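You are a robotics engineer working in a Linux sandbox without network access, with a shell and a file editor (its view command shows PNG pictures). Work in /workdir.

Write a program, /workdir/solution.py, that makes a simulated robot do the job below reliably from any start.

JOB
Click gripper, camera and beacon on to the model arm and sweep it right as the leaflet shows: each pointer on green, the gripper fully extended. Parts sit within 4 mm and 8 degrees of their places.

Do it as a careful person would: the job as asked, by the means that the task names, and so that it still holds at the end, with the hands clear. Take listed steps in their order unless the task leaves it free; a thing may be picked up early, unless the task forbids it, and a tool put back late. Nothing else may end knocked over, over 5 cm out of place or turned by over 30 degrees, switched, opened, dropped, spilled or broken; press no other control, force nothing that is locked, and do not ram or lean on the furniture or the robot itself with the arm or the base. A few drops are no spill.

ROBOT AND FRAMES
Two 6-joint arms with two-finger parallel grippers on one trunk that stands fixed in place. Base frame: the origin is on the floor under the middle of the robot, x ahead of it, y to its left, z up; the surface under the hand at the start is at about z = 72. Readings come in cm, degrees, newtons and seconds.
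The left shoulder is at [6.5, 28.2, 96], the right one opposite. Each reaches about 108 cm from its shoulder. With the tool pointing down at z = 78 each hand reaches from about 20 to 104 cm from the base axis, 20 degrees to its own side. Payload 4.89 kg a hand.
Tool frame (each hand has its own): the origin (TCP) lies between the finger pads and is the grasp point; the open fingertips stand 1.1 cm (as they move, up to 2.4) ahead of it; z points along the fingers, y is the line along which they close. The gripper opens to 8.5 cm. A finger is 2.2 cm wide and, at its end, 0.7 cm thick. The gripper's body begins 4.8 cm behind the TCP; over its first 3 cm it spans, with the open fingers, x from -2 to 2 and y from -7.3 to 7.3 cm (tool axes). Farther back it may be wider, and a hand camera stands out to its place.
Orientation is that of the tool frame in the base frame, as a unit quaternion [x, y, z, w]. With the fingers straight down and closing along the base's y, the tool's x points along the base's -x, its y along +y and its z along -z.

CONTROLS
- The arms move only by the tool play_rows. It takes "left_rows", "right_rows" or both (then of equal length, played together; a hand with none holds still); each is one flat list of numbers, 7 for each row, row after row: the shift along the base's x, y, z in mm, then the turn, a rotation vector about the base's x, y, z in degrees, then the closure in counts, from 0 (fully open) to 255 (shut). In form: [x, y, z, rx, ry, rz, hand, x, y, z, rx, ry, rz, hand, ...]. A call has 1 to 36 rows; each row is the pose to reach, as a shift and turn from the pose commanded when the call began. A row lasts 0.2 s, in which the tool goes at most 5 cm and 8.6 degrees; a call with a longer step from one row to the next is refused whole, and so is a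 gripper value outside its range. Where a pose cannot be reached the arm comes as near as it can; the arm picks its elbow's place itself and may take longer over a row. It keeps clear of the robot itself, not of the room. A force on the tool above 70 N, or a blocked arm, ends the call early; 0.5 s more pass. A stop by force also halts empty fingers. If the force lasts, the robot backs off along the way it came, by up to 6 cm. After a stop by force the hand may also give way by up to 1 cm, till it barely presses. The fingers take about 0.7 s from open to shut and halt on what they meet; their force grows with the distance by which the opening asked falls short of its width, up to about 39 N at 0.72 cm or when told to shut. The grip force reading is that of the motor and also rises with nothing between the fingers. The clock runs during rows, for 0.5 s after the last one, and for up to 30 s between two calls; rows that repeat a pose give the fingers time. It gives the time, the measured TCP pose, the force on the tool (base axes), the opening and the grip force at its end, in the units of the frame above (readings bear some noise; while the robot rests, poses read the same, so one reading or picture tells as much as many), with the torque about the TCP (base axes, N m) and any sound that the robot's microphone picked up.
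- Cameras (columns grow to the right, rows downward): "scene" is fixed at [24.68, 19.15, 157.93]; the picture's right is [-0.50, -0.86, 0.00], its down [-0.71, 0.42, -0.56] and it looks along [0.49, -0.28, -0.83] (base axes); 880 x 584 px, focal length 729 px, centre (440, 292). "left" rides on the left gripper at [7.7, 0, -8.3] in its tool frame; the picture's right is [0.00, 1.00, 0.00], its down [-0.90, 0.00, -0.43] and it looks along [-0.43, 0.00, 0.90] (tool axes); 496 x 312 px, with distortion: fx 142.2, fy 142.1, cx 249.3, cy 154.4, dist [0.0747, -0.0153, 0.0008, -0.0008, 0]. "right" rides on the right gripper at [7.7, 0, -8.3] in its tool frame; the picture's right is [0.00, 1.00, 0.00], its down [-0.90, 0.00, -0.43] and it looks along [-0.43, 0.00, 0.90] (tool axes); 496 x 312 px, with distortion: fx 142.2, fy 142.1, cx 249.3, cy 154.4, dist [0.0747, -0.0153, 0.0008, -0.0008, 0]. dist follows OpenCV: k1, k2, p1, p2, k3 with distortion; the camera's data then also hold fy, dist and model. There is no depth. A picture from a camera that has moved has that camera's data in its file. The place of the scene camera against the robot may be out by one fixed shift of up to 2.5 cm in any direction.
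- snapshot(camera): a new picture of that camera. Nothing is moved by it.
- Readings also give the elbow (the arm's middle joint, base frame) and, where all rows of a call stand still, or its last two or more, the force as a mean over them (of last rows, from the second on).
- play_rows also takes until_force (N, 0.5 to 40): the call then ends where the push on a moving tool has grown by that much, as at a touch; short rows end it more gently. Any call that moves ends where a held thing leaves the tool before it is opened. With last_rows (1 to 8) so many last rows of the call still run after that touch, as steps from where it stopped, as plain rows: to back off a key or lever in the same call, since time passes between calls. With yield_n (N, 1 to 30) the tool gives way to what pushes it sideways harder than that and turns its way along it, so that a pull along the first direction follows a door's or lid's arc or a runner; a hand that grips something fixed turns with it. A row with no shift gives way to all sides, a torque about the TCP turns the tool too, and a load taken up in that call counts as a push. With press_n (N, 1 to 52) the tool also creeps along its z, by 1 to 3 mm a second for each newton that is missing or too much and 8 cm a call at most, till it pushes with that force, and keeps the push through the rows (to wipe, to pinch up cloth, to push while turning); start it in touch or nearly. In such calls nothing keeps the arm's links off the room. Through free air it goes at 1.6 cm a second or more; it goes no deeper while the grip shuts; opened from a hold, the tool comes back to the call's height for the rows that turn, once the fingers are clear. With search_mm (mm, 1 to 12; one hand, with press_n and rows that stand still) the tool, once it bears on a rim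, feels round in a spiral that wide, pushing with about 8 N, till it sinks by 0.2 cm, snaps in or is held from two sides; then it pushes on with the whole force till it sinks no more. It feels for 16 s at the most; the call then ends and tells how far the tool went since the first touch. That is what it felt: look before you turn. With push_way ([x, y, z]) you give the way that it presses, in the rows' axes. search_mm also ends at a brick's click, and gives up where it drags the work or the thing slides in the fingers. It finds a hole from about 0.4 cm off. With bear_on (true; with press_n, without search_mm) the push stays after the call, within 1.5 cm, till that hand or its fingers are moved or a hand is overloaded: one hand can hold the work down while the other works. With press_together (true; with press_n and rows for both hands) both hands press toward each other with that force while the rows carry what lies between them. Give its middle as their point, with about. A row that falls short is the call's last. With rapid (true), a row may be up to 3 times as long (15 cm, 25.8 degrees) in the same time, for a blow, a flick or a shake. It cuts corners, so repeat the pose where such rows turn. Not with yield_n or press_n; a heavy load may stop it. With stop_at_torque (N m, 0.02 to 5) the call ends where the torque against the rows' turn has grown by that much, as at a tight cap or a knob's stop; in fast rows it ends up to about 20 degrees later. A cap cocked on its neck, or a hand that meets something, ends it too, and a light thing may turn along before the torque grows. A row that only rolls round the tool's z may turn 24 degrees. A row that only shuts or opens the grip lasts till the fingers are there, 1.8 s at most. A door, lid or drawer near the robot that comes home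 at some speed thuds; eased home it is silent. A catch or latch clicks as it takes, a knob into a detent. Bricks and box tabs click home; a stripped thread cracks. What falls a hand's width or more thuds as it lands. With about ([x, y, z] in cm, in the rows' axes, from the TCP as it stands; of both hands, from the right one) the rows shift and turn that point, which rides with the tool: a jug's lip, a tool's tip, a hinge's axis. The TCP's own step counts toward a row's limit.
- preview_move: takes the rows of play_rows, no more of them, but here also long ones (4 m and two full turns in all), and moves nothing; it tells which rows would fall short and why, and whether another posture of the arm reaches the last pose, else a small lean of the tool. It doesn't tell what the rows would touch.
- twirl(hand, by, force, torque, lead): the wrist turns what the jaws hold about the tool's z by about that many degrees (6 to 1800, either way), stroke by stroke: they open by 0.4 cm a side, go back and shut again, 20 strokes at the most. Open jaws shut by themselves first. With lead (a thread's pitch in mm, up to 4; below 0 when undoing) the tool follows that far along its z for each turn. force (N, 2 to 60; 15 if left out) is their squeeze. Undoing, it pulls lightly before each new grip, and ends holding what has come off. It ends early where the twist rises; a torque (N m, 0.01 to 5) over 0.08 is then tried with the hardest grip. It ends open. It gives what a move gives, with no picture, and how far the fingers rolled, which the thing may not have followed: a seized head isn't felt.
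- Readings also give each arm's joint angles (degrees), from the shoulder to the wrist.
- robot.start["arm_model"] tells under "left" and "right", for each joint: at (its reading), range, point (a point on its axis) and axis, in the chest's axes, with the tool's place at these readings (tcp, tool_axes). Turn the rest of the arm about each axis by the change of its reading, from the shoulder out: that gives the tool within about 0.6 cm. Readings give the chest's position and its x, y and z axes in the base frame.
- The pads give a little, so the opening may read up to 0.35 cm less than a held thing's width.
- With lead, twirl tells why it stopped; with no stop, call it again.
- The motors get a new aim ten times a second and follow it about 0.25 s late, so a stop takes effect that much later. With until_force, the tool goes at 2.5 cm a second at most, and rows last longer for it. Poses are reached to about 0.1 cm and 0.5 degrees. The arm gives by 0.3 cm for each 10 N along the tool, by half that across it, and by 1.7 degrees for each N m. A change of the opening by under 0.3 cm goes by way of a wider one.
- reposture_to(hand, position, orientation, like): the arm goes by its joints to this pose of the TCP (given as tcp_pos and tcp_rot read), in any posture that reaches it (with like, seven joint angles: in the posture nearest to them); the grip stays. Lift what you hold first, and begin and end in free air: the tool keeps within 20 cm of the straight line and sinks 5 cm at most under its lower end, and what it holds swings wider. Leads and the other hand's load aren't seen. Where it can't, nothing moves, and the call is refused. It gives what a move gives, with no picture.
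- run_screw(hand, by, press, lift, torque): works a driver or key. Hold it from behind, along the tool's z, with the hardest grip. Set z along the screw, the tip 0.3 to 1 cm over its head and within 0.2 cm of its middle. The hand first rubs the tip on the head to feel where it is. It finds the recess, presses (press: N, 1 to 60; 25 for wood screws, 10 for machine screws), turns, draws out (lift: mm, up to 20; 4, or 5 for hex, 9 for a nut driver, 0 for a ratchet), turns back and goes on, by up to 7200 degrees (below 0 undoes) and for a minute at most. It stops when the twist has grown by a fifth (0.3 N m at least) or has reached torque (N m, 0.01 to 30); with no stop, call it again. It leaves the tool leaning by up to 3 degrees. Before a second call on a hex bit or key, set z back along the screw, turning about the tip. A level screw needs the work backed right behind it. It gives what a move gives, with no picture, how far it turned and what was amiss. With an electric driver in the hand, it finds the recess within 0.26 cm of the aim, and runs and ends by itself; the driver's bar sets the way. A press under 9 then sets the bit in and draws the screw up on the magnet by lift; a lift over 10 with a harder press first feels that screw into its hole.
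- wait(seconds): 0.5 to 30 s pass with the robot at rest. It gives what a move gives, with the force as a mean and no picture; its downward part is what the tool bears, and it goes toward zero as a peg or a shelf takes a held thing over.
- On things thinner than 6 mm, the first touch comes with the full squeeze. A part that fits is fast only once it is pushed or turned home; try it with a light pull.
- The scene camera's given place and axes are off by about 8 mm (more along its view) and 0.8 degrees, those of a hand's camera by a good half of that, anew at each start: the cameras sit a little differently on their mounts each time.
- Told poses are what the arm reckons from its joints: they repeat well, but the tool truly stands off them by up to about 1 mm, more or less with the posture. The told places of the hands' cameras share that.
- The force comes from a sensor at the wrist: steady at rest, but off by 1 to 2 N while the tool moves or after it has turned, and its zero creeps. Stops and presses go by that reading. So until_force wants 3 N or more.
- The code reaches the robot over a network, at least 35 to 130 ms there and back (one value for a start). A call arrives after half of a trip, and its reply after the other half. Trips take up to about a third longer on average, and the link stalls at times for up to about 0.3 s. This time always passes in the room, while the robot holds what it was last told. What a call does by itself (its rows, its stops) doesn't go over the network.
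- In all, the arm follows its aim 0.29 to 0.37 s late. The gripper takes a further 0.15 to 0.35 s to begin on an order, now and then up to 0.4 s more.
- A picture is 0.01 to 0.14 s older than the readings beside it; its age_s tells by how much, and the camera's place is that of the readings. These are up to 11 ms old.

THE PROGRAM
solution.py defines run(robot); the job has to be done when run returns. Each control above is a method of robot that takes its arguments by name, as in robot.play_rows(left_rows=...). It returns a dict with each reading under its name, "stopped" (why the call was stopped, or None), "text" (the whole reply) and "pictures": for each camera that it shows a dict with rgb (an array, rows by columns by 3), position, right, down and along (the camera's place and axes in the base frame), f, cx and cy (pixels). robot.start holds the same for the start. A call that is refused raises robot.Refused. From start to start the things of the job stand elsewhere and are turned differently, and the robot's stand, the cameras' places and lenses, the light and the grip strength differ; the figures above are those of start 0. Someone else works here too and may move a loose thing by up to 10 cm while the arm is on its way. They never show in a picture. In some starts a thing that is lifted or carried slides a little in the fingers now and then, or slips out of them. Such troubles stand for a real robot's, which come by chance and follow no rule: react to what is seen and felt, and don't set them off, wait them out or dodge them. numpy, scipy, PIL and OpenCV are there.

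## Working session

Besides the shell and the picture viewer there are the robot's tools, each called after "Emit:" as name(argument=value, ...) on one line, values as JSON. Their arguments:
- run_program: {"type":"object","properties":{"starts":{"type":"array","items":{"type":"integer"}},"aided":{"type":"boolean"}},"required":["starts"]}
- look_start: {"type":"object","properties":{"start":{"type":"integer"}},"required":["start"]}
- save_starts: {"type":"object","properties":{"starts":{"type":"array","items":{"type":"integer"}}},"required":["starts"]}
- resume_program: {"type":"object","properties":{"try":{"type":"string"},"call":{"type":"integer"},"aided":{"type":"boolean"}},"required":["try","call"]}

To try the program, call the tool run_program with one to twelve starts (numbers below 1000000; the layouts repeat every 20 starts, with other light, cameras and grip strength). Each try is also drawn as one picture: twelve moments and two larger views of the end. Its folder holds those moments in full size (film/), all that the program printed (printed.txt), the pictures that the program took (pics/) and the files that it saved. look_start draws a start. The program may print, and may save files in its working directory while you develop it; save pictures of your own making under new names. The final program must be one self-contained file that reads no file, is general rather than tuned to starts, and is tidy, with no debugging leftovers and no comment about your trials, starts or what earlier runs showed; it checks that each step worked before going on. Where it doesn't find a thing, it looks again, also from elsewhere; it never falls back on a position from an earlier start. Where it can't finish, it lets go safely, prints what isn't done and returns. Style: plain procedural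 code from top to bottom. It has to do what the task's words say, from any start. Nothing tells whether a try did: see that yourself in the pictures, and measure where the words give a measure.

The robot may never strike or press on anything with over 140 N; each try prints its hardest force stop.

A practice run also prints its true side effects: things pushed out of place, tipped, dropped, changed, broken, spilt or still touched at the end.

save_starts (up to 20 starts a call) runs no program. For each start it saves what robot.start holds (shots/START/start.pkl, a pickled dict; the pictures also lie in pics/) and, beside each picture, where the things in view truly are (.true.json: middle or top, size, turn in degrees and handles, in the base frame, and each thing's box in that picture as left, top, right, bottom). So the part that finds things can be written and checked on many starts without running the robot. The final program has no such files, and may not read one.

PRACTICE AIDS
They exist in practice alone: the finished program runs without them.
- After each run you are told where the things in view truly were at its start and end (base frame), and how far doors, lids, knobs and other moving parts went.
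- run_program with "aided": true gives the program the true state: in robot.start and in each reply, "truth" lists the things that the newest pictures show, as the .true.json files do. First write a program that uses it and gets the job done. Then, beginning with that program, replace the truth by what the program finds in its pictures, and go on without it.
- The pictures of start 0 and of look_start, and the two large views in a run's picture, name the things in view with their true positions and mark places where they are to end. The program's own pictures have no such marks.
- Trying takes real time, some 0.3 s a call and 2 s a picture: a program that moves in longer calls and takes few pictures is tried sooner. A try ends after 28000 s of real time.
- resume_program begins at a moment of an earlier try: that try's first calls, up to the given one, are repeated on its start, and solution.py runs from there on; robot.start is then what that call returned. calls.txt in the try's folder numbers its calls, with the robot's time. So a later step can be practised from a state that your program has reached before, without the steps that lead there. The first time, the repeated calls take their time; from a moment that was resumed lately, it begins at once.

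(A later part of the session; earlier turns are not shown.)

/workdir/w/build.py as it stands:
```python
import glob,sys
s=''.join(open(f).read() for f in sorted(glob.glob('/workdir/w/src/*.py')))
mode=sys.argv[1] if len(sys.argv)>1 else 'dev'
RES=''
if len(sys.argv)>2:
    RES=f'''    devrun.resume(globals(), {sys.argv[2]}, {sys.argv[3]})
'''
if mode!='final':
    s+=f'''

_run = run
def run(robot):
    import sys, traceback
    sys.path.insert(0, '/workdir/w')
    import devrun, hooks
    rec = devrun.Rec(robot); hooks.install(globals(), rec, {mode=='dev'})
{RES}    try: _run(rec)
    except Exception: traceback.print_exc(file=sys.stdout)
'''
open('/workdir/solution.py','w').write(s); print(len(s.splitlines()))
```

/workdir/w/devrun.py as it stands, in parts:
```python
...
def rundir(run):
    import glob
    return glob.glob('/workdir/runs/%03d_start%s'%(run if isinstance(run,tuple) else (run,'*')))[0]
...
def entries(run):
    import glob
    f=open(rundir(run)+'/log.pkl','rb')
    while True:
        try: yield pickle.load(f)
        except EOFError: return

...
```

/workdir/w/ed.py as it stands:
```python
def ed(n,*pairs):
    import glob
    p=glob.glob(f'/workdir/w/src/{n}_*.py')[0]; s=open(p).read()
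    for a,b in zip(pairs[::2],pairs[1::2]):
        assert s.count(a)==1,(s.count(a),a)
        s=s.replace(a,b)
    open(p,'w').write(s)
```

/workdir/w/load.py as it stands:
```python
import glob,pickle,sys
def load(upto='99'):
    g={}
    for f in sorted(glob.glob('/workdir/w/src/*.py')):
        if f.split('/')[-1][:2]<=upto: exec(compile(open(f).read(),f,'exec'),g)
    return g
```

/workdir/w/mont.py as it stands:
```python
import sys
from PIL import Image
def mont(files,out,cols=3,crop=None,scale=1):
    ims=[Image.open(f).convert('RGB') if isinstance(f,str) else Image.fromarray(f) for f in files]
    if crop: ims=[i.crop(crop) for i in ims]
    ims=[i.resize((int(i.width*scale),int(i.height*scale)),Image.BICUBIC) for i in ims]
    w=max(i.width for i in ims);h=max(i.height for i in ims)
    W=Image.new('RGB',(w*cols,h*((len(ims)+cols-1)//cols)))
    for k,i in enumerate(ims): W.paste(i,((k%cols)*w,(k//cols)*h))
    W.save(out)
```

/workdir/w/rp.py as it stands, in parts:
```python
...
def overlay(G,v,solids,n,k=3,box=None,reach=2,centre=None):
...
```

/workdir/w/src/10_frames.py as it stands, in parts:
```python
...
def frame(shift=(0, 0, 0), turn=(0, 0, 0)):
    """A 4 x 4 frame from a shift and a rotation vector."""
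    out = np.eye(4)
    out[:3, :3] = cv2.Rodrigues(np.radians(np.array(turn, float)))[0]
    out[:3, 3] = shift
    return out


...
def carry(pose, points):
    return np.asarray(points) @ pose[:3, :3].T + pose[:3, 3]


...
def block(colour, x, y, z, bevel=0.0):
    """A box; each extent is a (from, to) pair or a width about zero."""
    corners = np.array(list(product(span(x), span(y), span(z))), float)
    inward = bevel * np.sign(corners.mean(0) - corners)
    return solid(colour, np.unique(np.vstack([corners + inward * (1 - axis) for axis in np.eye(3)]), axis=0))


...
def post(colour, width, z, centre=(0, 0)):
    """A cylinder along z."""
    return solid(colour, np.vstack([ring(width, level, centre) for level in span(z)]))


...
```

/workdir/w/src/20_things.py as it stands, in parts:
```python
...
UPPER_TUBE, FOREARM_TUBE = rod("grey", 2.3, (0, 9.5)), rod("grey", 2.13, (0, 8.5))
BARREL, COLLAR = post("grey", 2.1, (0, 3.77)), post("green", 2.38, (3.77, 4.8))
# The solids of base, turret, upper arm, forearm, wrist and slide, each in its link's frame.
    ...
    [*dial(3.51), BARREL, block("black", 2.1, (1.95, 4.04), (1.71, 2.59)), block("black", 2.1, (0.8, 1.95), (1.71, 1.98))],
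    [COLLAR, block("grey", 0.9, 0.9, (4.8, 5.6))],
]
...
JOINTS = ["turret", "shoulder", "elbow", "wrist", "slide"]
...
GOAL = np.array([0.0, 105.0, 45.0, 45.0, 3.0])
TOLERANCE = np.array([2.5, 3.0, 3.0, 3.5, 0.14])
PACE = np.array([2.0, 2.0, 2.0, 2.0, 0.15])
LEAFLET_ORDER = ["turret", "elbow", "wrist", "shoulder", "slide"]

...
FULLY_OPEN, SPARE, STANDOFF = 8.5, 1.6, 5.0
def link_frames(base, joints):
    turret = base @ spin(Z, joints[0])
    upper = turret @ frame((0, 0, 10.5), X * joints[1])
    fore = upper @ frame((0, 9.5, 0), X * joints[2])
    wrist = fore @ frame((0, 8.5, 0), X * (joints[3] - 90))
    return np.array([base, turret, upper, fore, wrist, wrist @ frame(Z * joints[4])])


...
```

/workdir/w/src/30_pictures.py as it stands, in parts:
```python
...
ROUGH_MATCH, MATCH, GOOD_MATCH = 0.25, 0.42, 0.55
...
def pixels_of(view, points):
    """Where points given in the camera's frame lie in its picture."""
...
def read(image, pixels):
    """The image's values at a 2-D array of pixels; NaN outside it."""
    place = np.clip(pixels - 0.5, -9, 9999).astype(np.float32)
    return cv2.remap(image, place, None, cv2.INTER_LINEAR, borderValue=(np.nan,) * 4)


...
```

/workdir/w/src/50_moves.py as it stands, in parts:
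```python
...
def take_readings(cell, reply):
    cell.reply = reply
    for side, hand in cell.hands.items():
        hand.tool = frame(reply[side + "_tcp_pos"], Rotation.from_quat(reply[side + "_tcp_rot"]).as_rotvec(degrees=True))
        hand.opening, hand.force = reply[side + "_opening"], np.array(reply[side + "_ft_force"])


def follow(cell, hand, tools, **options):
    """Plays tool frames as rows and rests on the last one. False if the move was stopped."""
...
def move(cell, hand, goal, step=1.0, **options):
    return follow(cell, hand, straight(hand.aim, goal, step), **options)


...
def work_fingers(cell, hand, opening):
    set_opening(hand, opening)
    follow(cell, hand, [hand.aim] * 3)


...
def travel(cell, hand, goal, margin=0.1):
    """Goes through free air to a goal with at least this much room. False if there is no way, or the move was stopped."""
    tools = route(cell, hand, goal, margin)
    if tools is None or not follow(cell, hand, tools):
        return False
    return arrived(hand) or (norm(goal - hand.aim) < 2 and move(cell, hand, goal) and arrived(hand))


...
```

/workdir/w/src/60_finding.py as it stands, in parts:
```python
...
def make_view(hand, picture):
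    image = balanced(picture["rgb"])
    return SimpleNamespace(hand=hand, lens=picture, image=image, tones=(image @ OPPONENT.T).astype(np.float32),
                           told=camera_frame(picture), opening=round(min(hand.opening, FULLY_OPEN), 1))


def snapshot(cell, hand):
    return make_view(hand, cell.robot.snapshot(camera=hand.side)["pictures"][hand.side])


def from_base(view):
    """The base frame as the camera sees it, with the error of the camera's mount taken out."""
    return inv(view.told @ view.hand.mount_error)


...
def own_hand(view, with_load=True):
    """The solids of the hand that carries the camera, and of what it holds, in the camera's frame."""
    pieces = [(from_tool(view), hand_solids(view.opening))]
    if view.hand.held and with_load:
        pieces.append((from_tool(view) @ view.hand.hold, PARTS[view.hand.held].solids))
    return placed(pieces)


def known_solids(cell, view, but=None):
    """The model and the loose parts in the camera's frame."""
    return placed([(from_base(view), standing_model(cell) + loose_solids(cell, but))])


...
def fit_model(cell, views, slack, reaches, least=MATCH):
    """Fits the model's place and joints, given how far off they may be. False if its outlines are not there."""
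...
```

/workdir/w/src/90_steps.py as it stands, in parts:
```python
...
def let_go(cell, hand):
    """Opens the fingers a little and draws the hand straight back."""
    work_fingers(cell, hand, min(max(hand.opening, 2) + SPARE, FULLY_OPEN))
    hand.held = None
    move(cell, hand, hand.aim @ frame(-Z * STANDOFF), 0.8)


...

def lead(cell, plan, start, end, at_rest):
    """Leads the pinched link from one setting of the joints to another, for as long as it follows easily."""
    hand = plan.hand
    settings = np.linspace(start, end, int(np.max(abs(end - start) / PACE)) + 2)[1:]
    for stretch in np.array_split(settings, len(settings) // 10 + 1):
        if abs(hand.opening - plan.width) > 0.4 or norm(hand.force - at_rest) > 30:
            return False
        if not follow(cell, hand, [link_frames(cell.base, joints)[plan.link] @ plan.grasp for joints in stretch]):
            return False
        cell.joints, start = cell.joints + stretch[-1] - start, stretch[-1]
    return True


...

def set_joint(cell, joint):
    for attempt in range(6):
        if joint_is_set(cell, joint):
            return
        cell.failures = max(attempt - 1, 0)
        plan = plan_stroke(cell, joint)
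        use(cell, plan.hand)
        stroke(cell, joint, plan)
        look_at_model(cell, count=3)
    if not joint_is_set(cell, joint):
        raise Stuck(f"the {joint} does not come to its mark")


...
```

Emit:
resume_program(try="013_start1", call=120, aided=true)

```text
start 1: the program ran to its end; ended at 260 s after 0 calls; force stops 0; side effects: none; picture: runs/014_start1/film.png
truly, at the start (base frame, cm): beacon middle [76.1, 21.6, 73.9], turned 85.0 degrees; model gripper middle [63.3, 12.9, 74.2], turned 27.0 degrees; model camera middle [71.2, 26.0, 73.9], turned -16.0 degrees; turret middle [67.5, 1.3, 81.0], turned to -45.0 degrees (shut -45.0, open 0.0); upper arm middle [72.8, 6.6, 82.5], turned to -90.0 degrees (shut -90.0, open 45.0); slide middle [80.2, 14.0, 86.9], slid to -0.0 (shut 0.0, open 3.0); forearm middle [79.0, 12.8, 82.5], turned to -0.0 degrees (shut 0.0, open 110.0); wrist middle [80.8, 14.6, 84.7], turned to 90.0 degrees (shut -30.0, open 90.0); parts block middle [63.5, 27.3, 72.6], turned -90.0 degrees
truly, at the end (base frame, cm): beacon middle [62.7, 5.8, 75.1], turned 82.0 degrees; model gripper middle [80.2, 14.1, 89.5], turned -45.0 degrees; model camera middle [82.3, 16.2, 86.4], turned -45.0 degrees; turret middle [67.5, 1.3, 81.0], turned to -44.8 degrees (shut -45.0, open 0.0); upper arm middle [72.8, 6.6, 82.5], turned to -90.0 degrees (shut -90.0, open 45.0); forearm middle [79.0, 12.9, 82.5], turned to -0.0 degrees (shut 0.0, open 110.0); slide middle [80.2, 14.1, 86.9], slid to -0.0 (shut 0.0, open 3.0); wrist middle [80.7, 14.6, 84.7], turned to 89.7 degrees (shut -30.0, open 90.0); parts block middle [63.5, 27.3, 72.6], turned -90.0 degrees; arm leaflet middle [96.2, 21.8, 85.3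], turned -104.0 degrees
truly, parts that move: turret turns from -45 (shut) to 0 (open) degrees: -45 at the start, -45 to -44.8 on the way, -44.8 at the end; upper arm turns from -90 (shut) to 45 (open) degrees: -90 at the start, -90 to -90 on the way, -90 at the end; slide slides from 0 (shut) to 30 (open) mm: -0 at the start, -0 to -0 on the way, -0 at the end; forearm turns from 0 (shut) to 110 (open) degrees: -0 at the start, -0 to -0 on the way, -0 at the end; wrist turns from -30 (shut) to 90 (open) degrees: 90 at the start, 89.7 to 90 on the way, 89.7 at the end
Traceback (most recent call last):
  File "solution.py", line 1409, in run
    try: _run(rec)
         ~~~~^^^^^
  File "solution.py", line 1393, in run
    cell = begin(robot)
  File "/workdir/w/devrun.py", line 47, in begin
    cell=b0(robot); vars(cell).update(d); cell.robot=robot; g['take_readings'](cell,robot.start); return cell
  File "solution.py", line 954, in begin
    hand.aim, hand.mount = hand.tool, inv(hand.tool) @ camera_frame(robot.start["pictures"][side])
                                                                    ~~~~~~~~~~~~~~~~~~~~~~~^^^^^^
KeyError: 'right'
```

```bash
cd /workdir/w; sed -i "s/cell=b0(robot); vars(cell).update(d); cell.robot=robot; g\['take_readings'\](cell,robot.start); return cell/cell=SimpleNamespace(**d); cell.robot=robot; g['take_readings'](cell,robot.play_rows(left_rows=[0]*6+[cell.hands['left'].closure])); return cell/" devrun.py; tail -5 devrun.py
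```

```text
    from types import SimpleNamespace
    d=pickle.load(open(rundir(run)+f'/cell_{call}.pkl','rb')); b0=g['begin']
    def begin(robot):
        cell=SimpleNamespace(**d); cell.robot=robot; g['take_readings'](cell,robot.play_rows(left_rows=[0]*6+[cell.hands['left'].closure])); return cell
    g['begin']=begin; g['take_stock']=lambda cell:None; g['part_order']=lambda cell:list(g['PARTS'])
```

Emit:
resume_program(try="013_start1", call=120, aided=true)

```text
start 1: the program ran to its end; ended at 854 s after 229 calls; force stops 0; side effects: none; picture: runs/015_start1/film.png
truly, at the start (base frame, cm): beacon middle [76.1, 21.6, 73.9], turned 85.0 degrees; model gripper middle [63.3, 12.9, 74.2], turned 27.0 degrees; model camera middle [71.2, 26.0, 73.9], turned -16.0 degrees; turret middle [67.5, 1.3, 81.0], turned to -45.0 degrees (shut -45.0, open 0.0); upper arm middle [72.8, 6.6, 82.5], turned to -90.0 degrees (shut -90.0, open 45.0); slide middle [80.2, 14.0, 86.9], slid to -0.0 (shut 0.0, open 3.0); forearm middle [79.0, 12.8, 82.5], turned to -0.0 degrees (shut 0.0, open 110.0); wrist middle [80.8, 14.6, 84.7], turned to 90.0 degrees (shut -30.0, open 90.0); parts block middle [63.5, 27.3, 72.6], turned -90.0 degrees
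truly, at the end (base frame, cm): beacon middle [62.7, 5.8, 75.1], turned 82.0 degrees; model gripper middle [67.3, -18.2, 93.4], turned -1.0 degrees; model camera middle [67.3, -13.2, 97.8], turned -1.0 degrees; slide middle [67.3, -15.7, 94.1], slid to 2.94 (shut 0.0, open 3.0); wrist middle [67.4, -11.0, 96.1], turned to 45.3 degrees (shut -30.0, open 90.0); forearm middle [67.4, -7.2, 95.1], turned to 43.8 degrees (shut 0.0, open 110.0); parts block middle [63.5, 27.3, 72.6], turned -90.0 degrees
truly, parts that move: turret turns from -45 (shut) to 0 (open) degrees: -45 at the start, -45 to 0 on the way, -0.6 at the end; upper arm turns from -90 (shut) to 45 (open) degrees: -90 at the start, -90 to 15.8 on the way, 15.8 at the end; slide slides from 0 (shut) to 30 (open) mm: -0 at the start, -0 to 29.4 on the way, 29.4 at the end; forearm turns from 0 (shut) to 110 (open) degrees: -0 at the start, -0 to 44 on the way, 43.8 at the end; wrist turns from -30 (shut) to 90 (open) degrees: 90 at the start, 45.1 to 90 on the way, 45.3 at the end
 0.83 db[-0.1   0.03  0.03] yaw-0.1 j[ -0.6  105.7   43.9   46.3    2.94] dj[ 0.19  0.14  0.09 -0.19 -0.08]
[154]   model True 1 0.7 db[-0.1   0.01  0.08] yaw-0.2 j[ -0.6  105.7   43.9   45.7    2.94] dj[ 0.25 -0.23  1.08 -0.59  0.  ]
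[156]   model True 1 0.71 db[-0.1  -0.02  0.1 ] yaw-0.1 j[ -0.4  105.7   43.5   45.2    2.94] dj[ 0.2  -0.5   1.39 -0.26  0.05]
[158] stroke slide right 3.0 op [2.39, 2.39] dF [0, 2, 4, 0, 0]
[165] look 0.87 db[-0.08  0.01  0.01] yaw-0.1 j[ -0.4  105.7   43.5   45.1    2.93] dj[ 0.14 -0.05 -0.01 -0.29 -0.05]
[170] look 0.78 db[-0.06  0.02  0.05] yaw0.0 j[ -0.4  105.7   43.5   45.1    2.93] dj[ 0.08  0.1  -0.04 -0.03 -0.05]
[170] seat gripper True 0.81 d[-0.07  0.06  0.09] dyaw-0 tilt104/104
[174] look 0.87 db[-0.1  -0.    0.01] yaw-0.0 j[ -0.4  105.7   43.5   45.1    2.93] dj[ 0.18  0.01  0.18 -0.32 -0.05]
[174] seat camera True 0.79 d[-0.06 -0.01  0.04] dyaw-0 tilt104/104
[178] look 0.81 db[-0.1   0.01  0.05] yaw-0.1 j[ -0.4  105.7   43.5   45.1    2.93] dj[ 0.42 -0.03  0.18 -0.32 -0.05]
[178] seat beacon True 0.71 d[-0.1   0.01  0.05] dyaw-82 tilt0/0
[188] look 0.82 db[-0.1   0.01  0.02] yaw-0.1 j[ -0.4  105.7   43.5   45.1    2.93] dj[ 0.2  -0.08  0.18 -0.18 -0.08]
[192]   model True 1 0.83 db[-0.1   0.04  0.03] yaw-0.1 j[ -0.4  105.7   43.5   45.1    2.93] dj[ 0.18  0.06  0.29 -0.2  -0.07]
[196]   model True 1 0.71 db[-0.09 -0.02  0.08] yaw-0.1 j[ -0.6  105.8   43.7   45.3    2.94] dj[ 0.24 -0.3   1.14 -0.42  0.01]
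[198] stroke slide right 3.0 op [2.39] dF [0, 2, 0, 0]
[205] look 0.87 db[-0.09 -0.   -0.02] yaw-0.0 j[ -0.6  105.8   43.8   45.3    2.94] dj[ 0.05  0.01 -0.05 -0.31 -0.05]
[209] look 0.75 db[-0.11  0.02  0.04] yaw0.1 j[ -0.6  105.8   43.8   45.3    2.94] dj[-0.01  0.45 -0.51 -0.2  -0.06]
[209] seat gripper True 0.82 d[-0.08 -0.03  0.08] dyaw0 tilt105/105
[213] look 0.87 db[-0.1  -0.01  0.02] yaw-0.0 j[ -0.6  105.8   43.8   45.3    2.94] dj[ 0.15  0.09 -0.04 -0.13 -0.06]
[213] seat camera True 0.79 d[-0.02  0.02  0.06] dyaw1 tilt105/105
[217] look 0.81 db[-0.09 -0.02  0.04] yaw-0.1 j[ -0.6  105.8   43.8   45.3    2.94] dj[ 0.36 -0.02 -0.04 -0.13 -0.06]
[217] seat beacon True 0.72 d[-0.08 -0.01  0.04] dyaw-82 tilt0/0
[228] look 0.83 db[-0.11 -0.01  0.02] yaw-0.1 j[ -0.6  105.8   43.8   45.3    2.94] dj[ 0.15 -0.04  0.02 -0.1  -0.1 ]
[229] end db[-0.11 -0.01  0.02] yaw-0.1 j[ -0.6  105.8   43.8   45.3    2.94] dj[ 0.15 -0.04  0.02 -0.1  -0.1 ] ['gripper', 'camera', 'beacon'] cpu 46
Not done: the slide is not set
```

```bash
cd /workdir/w; head -70 ../runs/015_start1/printed.txt | cut -c1-200
```

```text
[5]   model True 1 0.85 db[ 0.    0.11 -0.06] yaw-0.2 j[-44.8   0.   -0.   89.7  -0. ] dj[ 0.05 -0.47  0.97  0.06  0.03]
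[11]   model True 1 0.74 db[ 0.05  0.14 -0.13] yaw-0.1 j[-0.2  0.  -0.  89.7 -0. ] dj[0.05 0.2  0.97 0.06 0.03]
[13] stroke turret left 0.0 op [2.24, 2.24] dF [2, 2, 2, 1, 1, 2]
[20] look 0.82 db[ 0.    0.07 -0.12] yaw-0.2 j[-0.2  0.  -0.  89.7 -0. ] dj[ 0.21  0.24  0.16 -0.31  0.01]
[23]   model True 1 0.8 db[ 0.01  0.06 -0.12] yaw-0.2 j[-0.2  0.  -0.  89.7 -0. ] dj[ 0.23  0.17  0.16 -0.13 -0.02]
[29]   model True 1 0.75 db[ 0.03  0.12 -0.08] yaw-0.1 j[-0.1  0.1 43.9 89.7 -0. ] dj[ 0.21 -0.07  0.44 -0.28 -0.04]
[31] stroke elbow left 45.0 op [2.07, 2.07] dF [1, 4, 6, 7, 4, 4]
[39] look 0.77 db[-0.01  0.08 -0.08] yaw-0.2 j[-0.2  0.1 44.  89.7 -0. ] dj[ 0.12  0.11  0.22 -0.29 -0.04]
[44]   model True 1 0.76 db[-0.04  0.12 -0.07] yaw-0.1 j[-0.2  0.1 44.  89.7 -0. ] dj[-0.06  0.07  0.19 -0.28 -0.03]
[50]   model True 1 0.78 db[-0.01  0.1  -0.06] yaw0.1 j[-0.    0.   43.6  49.3   0.11] dj[-0.26 -0.21  1.11 -1.07 -0.07]
[52]   model True 1 0.79 db[-0.02  0.09 -0.03] yaw0.1 j[ 0.    0.   43.6  47.4   0.22] dj[-0.24 -0.1   0.85 -0.92 -0.08]
[54]   model True 1 0.78 db[-0.04  0.1  -0.02] yaw0.1 j[ 0.    0.   43.6  47.3   0.33] dj[-0.28 -0.1   1.   -0.91 -0.1 ]
[56] stroke wrist left 45.0 op [2.39, 2.39, 2.39] dF [1, 7, 9, 7, 10, 11, 6, 7]
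[64] look 0.77 db[-0.02  0.09 -0.07] yaw-0.1 j[ 0.    0.1  43.7  47.3   0.36] dj[-0.07 -0.14  0.44 -0.26  0.01]
[80] mount right True 0.74 [ 0.29 -0.14  0.12] db[-0.09  0.03  0.  ] yaw0.1 j[ 0.    0.1  43.7  47.3   0.36] dj[-0.1  -0.1   0.5  -0.12  0.01]
[85]   model True 1 0.81 db[-0.04  0.01  0.01] yaw-0.0 j[ 0.    0.1  43.7  47.3   0.36] dj[-0.01 -0.11  0.5  -0.12  0.01]
[94]   model True 1 0.69 db[-0.04  0.02  0.11] yaw-0.9 j[ -2.2  103.6   43.7   47.5    0.35] dj[ 0.59  0.05  0.5  -0.32  0.02]
[96]   model True 1 0.69 db[-0.03  0.03  0.12] yaw-1.3 j[ -1.6  104.9   43.7   47.6    0.35] dj[ 0.79  0.03  0.49 -0.42  0.02]
[98] stroke shoulder right 105.0 op [2.24, 2.28, 2.28, 2.28] dF [0, 5, 7, 6, 6, 6, 6, 7, 2, 3]
[105] look 0.78 db[-0.1   0.02  0.  ] yaw-0.2 j[ -1.6  105.    43.8   47.6    0.35] dj[ 0.29  0.06  0.04 -0.2  -0.09]
[108]   model True 1 0.76 db[-0.09  0.07  0.02] yaw-0.2 j[ -1.6  105.    43.8   47.6    0.35] dj[ 0.28 -0.    0.04 -0.22 -0.09]
[113]   model True 1 0.71 db[-0.12  0.03  0.06] yaw-0.2 j[ -0.7  105.7   43.9   46.3    2.93] dj[ 0.42 -0.41  1.07 -0.94  0.03]
[115] stroke slide right 3.0 op [2.39, 2.39] dF [1, 4, 2, 0, 0]
[123] look 0.87 db[-0.09  0.   -0.01] yaw-0.1 j[ -0.6  105.7   43.9   46.3    2.94] dj[ 0.06 -0.03 -0.02 -0.21 -0.07]
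[127] look 0.76 db[-0.09  0.03  0.05] yaw0.1 j[ -0.6  105.7   43.9   46.3    2.94] dj[-0.05  0.33 -0.28 -0.21 -0.05]
[127] seat gripper True 0.83 d[-0.08  0.06  0.1 ] dyaw0 tilt106/106
[131] look 0.84 db[-0.08  0.01  0.01] yaw0.1 j[ -0.6  105.7   43.9   46.3    2.94] dj[-0.04  0.2  -0.09 -0.27 -0.08]
[131] seat camera True 0.72 d[-0.03  0.   -0.03] dyaw0 tilt106/106
[135] look 0.79 db[-0.09 -0.01  0.04] yaw-0.1 j[ -0.6  105.7   43.9   46.3    2.94] dj[ 0.21  0.16 -0.09 -0.27 -0.08]
[135] seat beacon True 0.71 d[-0.08  0.    0.04] dyaw-82 tilt0/0
[146] look 0.83 db[-0.11  0.01  0.01] yaw-0.1 j[ -0.6  105.7   43.9   46.3    2.94] dj[ 0.18  0.03 -0.03 -0.11 -0.1 ]
[150]   model True 1 0.83 db[-0.1   0.03  0.03] yaw-0.1 j[ -0.6  105.7   43.9   46.3    2.94] dj[ 0.19  0.14  0.09 -0.19 -0.08]
[154]   model True 1 0.7 db[-0.1   0.01  0.08] yaw-0.2 j[ -0.6  105.7   43.9   45.7    2.94] dj[ 0.25 -0.23  1.08 -0.59  0.  ]
[156]   model True 1 0.71 db[-0.1  -0.02  0.1 ] yaw-0.1 j[ -0.4  105.7   43.5   45.2    2.94] dj[ 0.2  -0.5   1.39 -0.26  0.05]
[158] stroke slide right 3.0 op [2.39, 2.39] dF [0, 2, 4, 0, 0]
[165] look 0.87 db[-0.08  0.01  0.01] yaw-0.1 j[ -0.4  105.7   43.5   45.1    2.93] dj[ 0.14 -0.05 -0.01 -0.29 -0.05]
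[170] look 0.78 db[-0.06  0.02  0.05] yaw0.0 j[ -0.4  105.7   43.5   45.1    2.93] dj[ 0.08  0.1  -0.04 -0.03 -0.05]
[170] seat gripper True 0.81 d[-0.07  0.06  0.09] dyaw-0 tilt104/104
[174] look 0.87 db[-0.1  -0.    0.01] yaw-0.0 j[ -0.4  105.7   43.5   45.1    2.93] dj[ 0.18  0.01  0.18 -0.32 -0.05]
[174] seat camera True 0.79 d[-0.06 -0.01  0.04] dyaw-0 tilt104/104
[178] look 0.81 db[-0.1   0.01  0.05] yaw-0.1 j[ -0.4  105.7   43.5   45.1    2.93] dj[ 0.42 -0.03  0.18 -0.32 -0.05]
[178] seat beacon True 0.71 d[-0.1   0.01  0.05] dyaw-82 tilt0/0
[188] look 0.82 db[-0.1   0.01  0.02] yaw-0.1 j[ -0.4  105.7   43.5   45.1    2.93] dj[ 0.2  -0.08  0.18 -0.18 -0.08]
[192]   model True 1 0.83 db[-0.1   0.04  0.03] yaw-0.1 j[ -0.4  105.7   43.5   45.1    2.93] dj[ 0.18  0.06  0.29 -0.2  -0.07]
[196]   model True 1 0.71 db[-0.09 -0.02  0.08] yaw-0.1 j[ -0.6  105.8   43.7   45.3    2.94] dj[ 0.24 -0.3   1.14 -0.42  0.01]
[198] stroke slide right 3.0 op [2.39] dF [0, 2, 0, 0]
[205] look 0.87 db[-0.09 -0.   -0.02] yaw-0.0 j[ -0.6  105.8   43.8   45.3    2.94] dj[ 0.05  0.01 -0.05 -0.31 -0.05]
[209] look 0.75 db[-0.11  0.02  0.04] yaw0.1 j[ -0.6  105.8   43.8   45.3    2.94] dj[-0.01  0.45 -0.51 -0.2  -0.06]
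[209] seat gripper True 0.82 d[-0.08 -0.03  0.08] dyaw0 tilt105/105
[213] look 0.87 db[-0.1  -0.01  0.02] yaw-0.0 j[ -0.6  105.8   43.8   45.3    2.94] dj[ 0.15  0.09 -0.04 -0.13 -0.06]
[213] seat camera True 0.79 d[-0.02  0.02  0.06] dyaw1 tilt105/105
[217] look 0.81 db[-0.09 -0.02  0.04] yaw-0.1 j[ -0.6  105.8   43.8   45.3    2.94] dj[ 0.36 -0.02 -0.04 -0.13 -0.06]
[217] seat beacon True 0.72 d[-0.08 -0.01  0.04] dyaw-82 tilt0/0
[228] look 0.83 db[-0.11 -0.01  0.02] yaw-0.1 j[ -0.6  105.8   43.8   45.3    2.94] dj[ 0.15 -0.04  0.02 -0.1  -0.1 ]
[229] end db[-0.11 -0.01  0.02] yaw-0.1 j[ -0.6  105.8   43.8   45.3    2.94] dj[ 0.15 -0.04  0.02 -0.1  -0.1 ] ['gripper', 'camera', 'beacon'] cpu 46
Not done: the slide is not set
```

View /workdir/runs/015_start1/film.png

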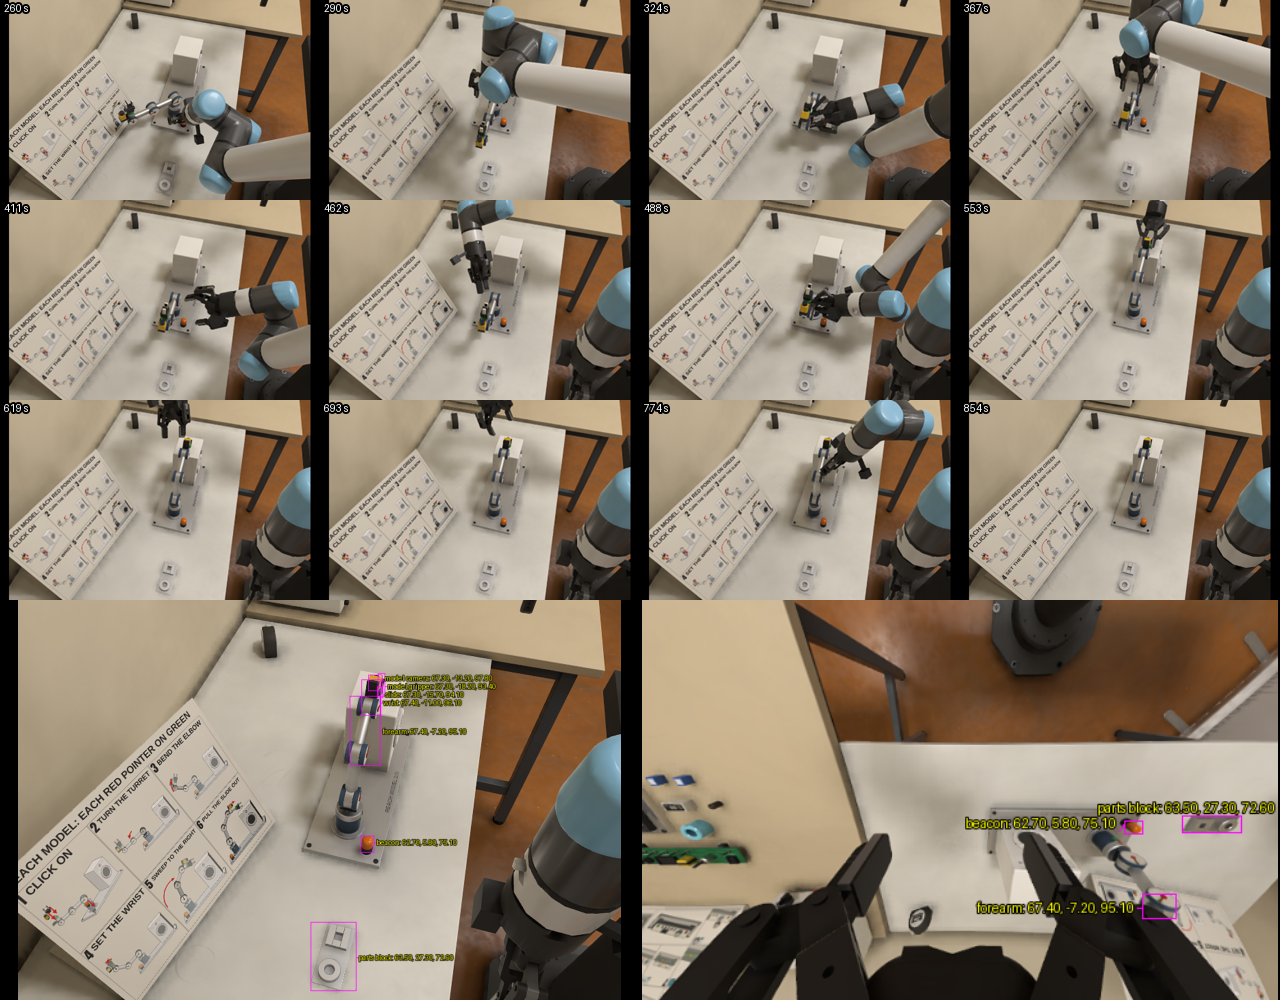

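```bash
cd /workdir/w; cat > ov.py <<'E'
from rp import *
import sys,pickle
g=load('99'); G=SimpleNamespace(**g)
import glob,os
def views_at(run,calls,cellcall):
    d=SimpleNamespace(**pickle.load(open(rundir(run)+f'/cell_{cellcall}.pkl','rb'))); out=[]; T={}
    for i,(n,k,r) in enumerate(entries(run)):
        T.update({t['name']:t for t in r.get('truth') or []})
        if 't' in r: G.take_readings(d,r)
        if i in calls and n=='snapshot':
            out.append(G.make_view(d.hands[k['camera']],r['pictures'][k['camera']])); TT=dict(T)
        if i>max(calls): break
    j=np.array([TT['turret']['now'],TT['upper arm']['now']+90,TT['forearm']['now'],TT['wrist']['now'],TT['slide']['now']])
    return d,out,j
if __name__=='__main__':
    cell,vs,j=views_at(15,range(108,147),123); vs=[v for v in vs if v.opening>8]
    cell.joints=j; ims=[]
    for v in vs[:9]:
        S=G.known_solids(cell,v); c=G.pixels_of(v,G.carry(G.from_base(v)@G.link_frames(cell.base,j)[5],G.Z*3.5))
        ims.append(overlay(G,v,S+G.own_hand(v),len(S),k=5,box=84,centre=c))
    while len(ims)%3: ims.append(ims[0]*0)
    cv2.imwrite('o.png',np.vstack([np.hstack(ims[i:i+3]) for i in range(0,len(ims),3)])[...,::-1])
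E
ls ../runs/015_start1/; python ov.py
```

```text
calls.txt
cell_1.pkl
cell_105.pkl
cell_123.pkl
cell_146.pkl
cell_165.pkl
cell_188.pkl
cell_20.pkl
cell_205.pkl
cell_39.pkl
cell_64.pkl
film
film.png
log.pkl
pics
printed.txt
solution.py
```

View /workdir/w/o.png

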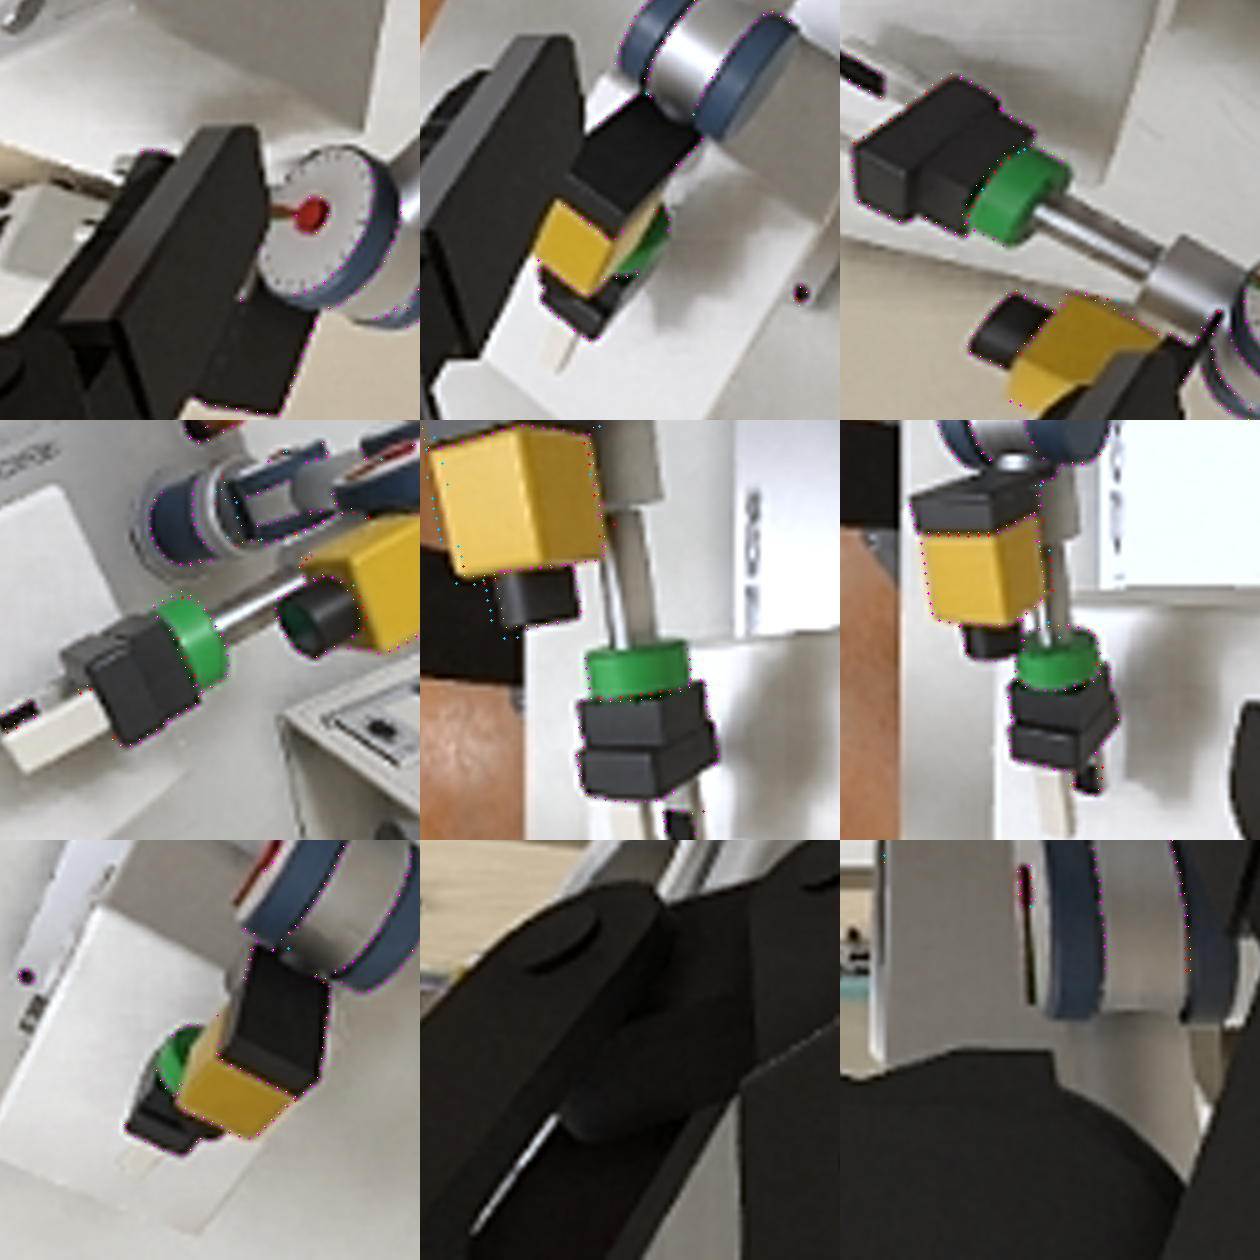

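```bash
cd /workdir/w; python - <<'E'
from ed import ed
ed('20','''    [COLLAR, block("grey", 0.9, 0.9, (4.8, 5.6))],''','''    [COLLAR, post("grey", 1.2, (0.7, 3.8)), block("grey", 0.9, 0.9, (4.8, 5.6))],''',
'''post("green", 2.38, (3.77, 4.8))''','''post("green", 2.38, (3.8, 4.82))''',
'''TOLERANCE = np.array([2.5, 3.0, 3.0, 3.5, 0.14])
PACE = np.array([2.0, 2.0, 2.0, 2.0, 0.15])
''','''TOLERANCE = np.array([4.0, 4.0, 4.0, 4.0, 0.2])
# How far a joint is led in one row, and how far past its goal so that it surely gets there.
PACE = np.array([2.0, 2.0, 2.0, 2.0, 0.15])
OVERRUN = np.array([0.0, 1.0, 1.0, 2.0, 0.15])
''')
s=open('src/90_steps.py').read()
a=s.index('def lead'); b=s.index('def set_joint')
s=s[:a]+'''def lead(cell, plan, base, start, end, at_rest):
    """Leads the pinched link from one setting of the joints to another. False if it does not follow easily."""
    hand = plan.hand
    settings = np.linspace(start, end, int(np.max(abs(end - start) / PACE)) + 2)[1:]
    for stretch in np.array_split(settings, len(settings) // 10 + 1):
        if abs(hand.opening - plan.width) > 0.4 or norm(hand.force - at_rest) > 30:
            return False
        if not follow(cell, hand, [link_frames(base, joints)[plan.link] @ plan.grasp for joints in stretch]):
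            return False
        cell.joints, start = cell.joints + stretch[-1] - start, stretch[-1]
    return True


def stroke(cell, joint, plan):
    """Pinches a link and takes it along its joint's path; what it is then seen to lag behind is made up."""
    hand, index = plan.hand, JOINTS.index(joint)

    def grasp():
        return link_frames(cell.base, cell.joints)[plan.link] @ plan.grasp

    work_fingers(cell, hand, plan.width + SPARE)
    if not (travel(cell, hand, grasp() @ frame(-Z * STANDOFF))
            and fit_model(cell, [snapshot(cell, hand)], 0.08, (3, 2, 1.5), ROUGH_MATCH)):
        return
    standoff = hand.aim
    if not move(cell, hand, grasp(), 0.5, until_force=6):
        move(cell, hand, standoff, 0.8)
        return
    at_rest, base, start = hand.force, cell.base, cell.joints
    work_fingers(cell, hand, 0)
    aim = np.where((np.arange(5) < index) & (abs(start - GOAL) < TOLERANCE), GOAL, start)
    aim[index] = plan.end + OVERRUN[index] * np.sign(plan.end - start[index])
    for _ in range(2):
        if not (lead(cell, plan, base, start, aim, at_rest)
                and fit_model(cell, [snapshot(cell, hand)], 0.2, (6, 4, 3, 2, 1.5), ROUGH_MATCH)):
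            break
        lag = plan.end - cell.joints[index]
        if abs(lag) < 0.4 * TOLERANCE[index] or abs(lag) > 3 * TOLERANCE[index]:
            break
        start, aim = aim, aim + lag * np.eye(5)[index]
    let_go(cell, hand)


'''+s[b:]
open('src/90_steps.py','w').write(s)
E
python build.py quiet
```

```text
1413
```

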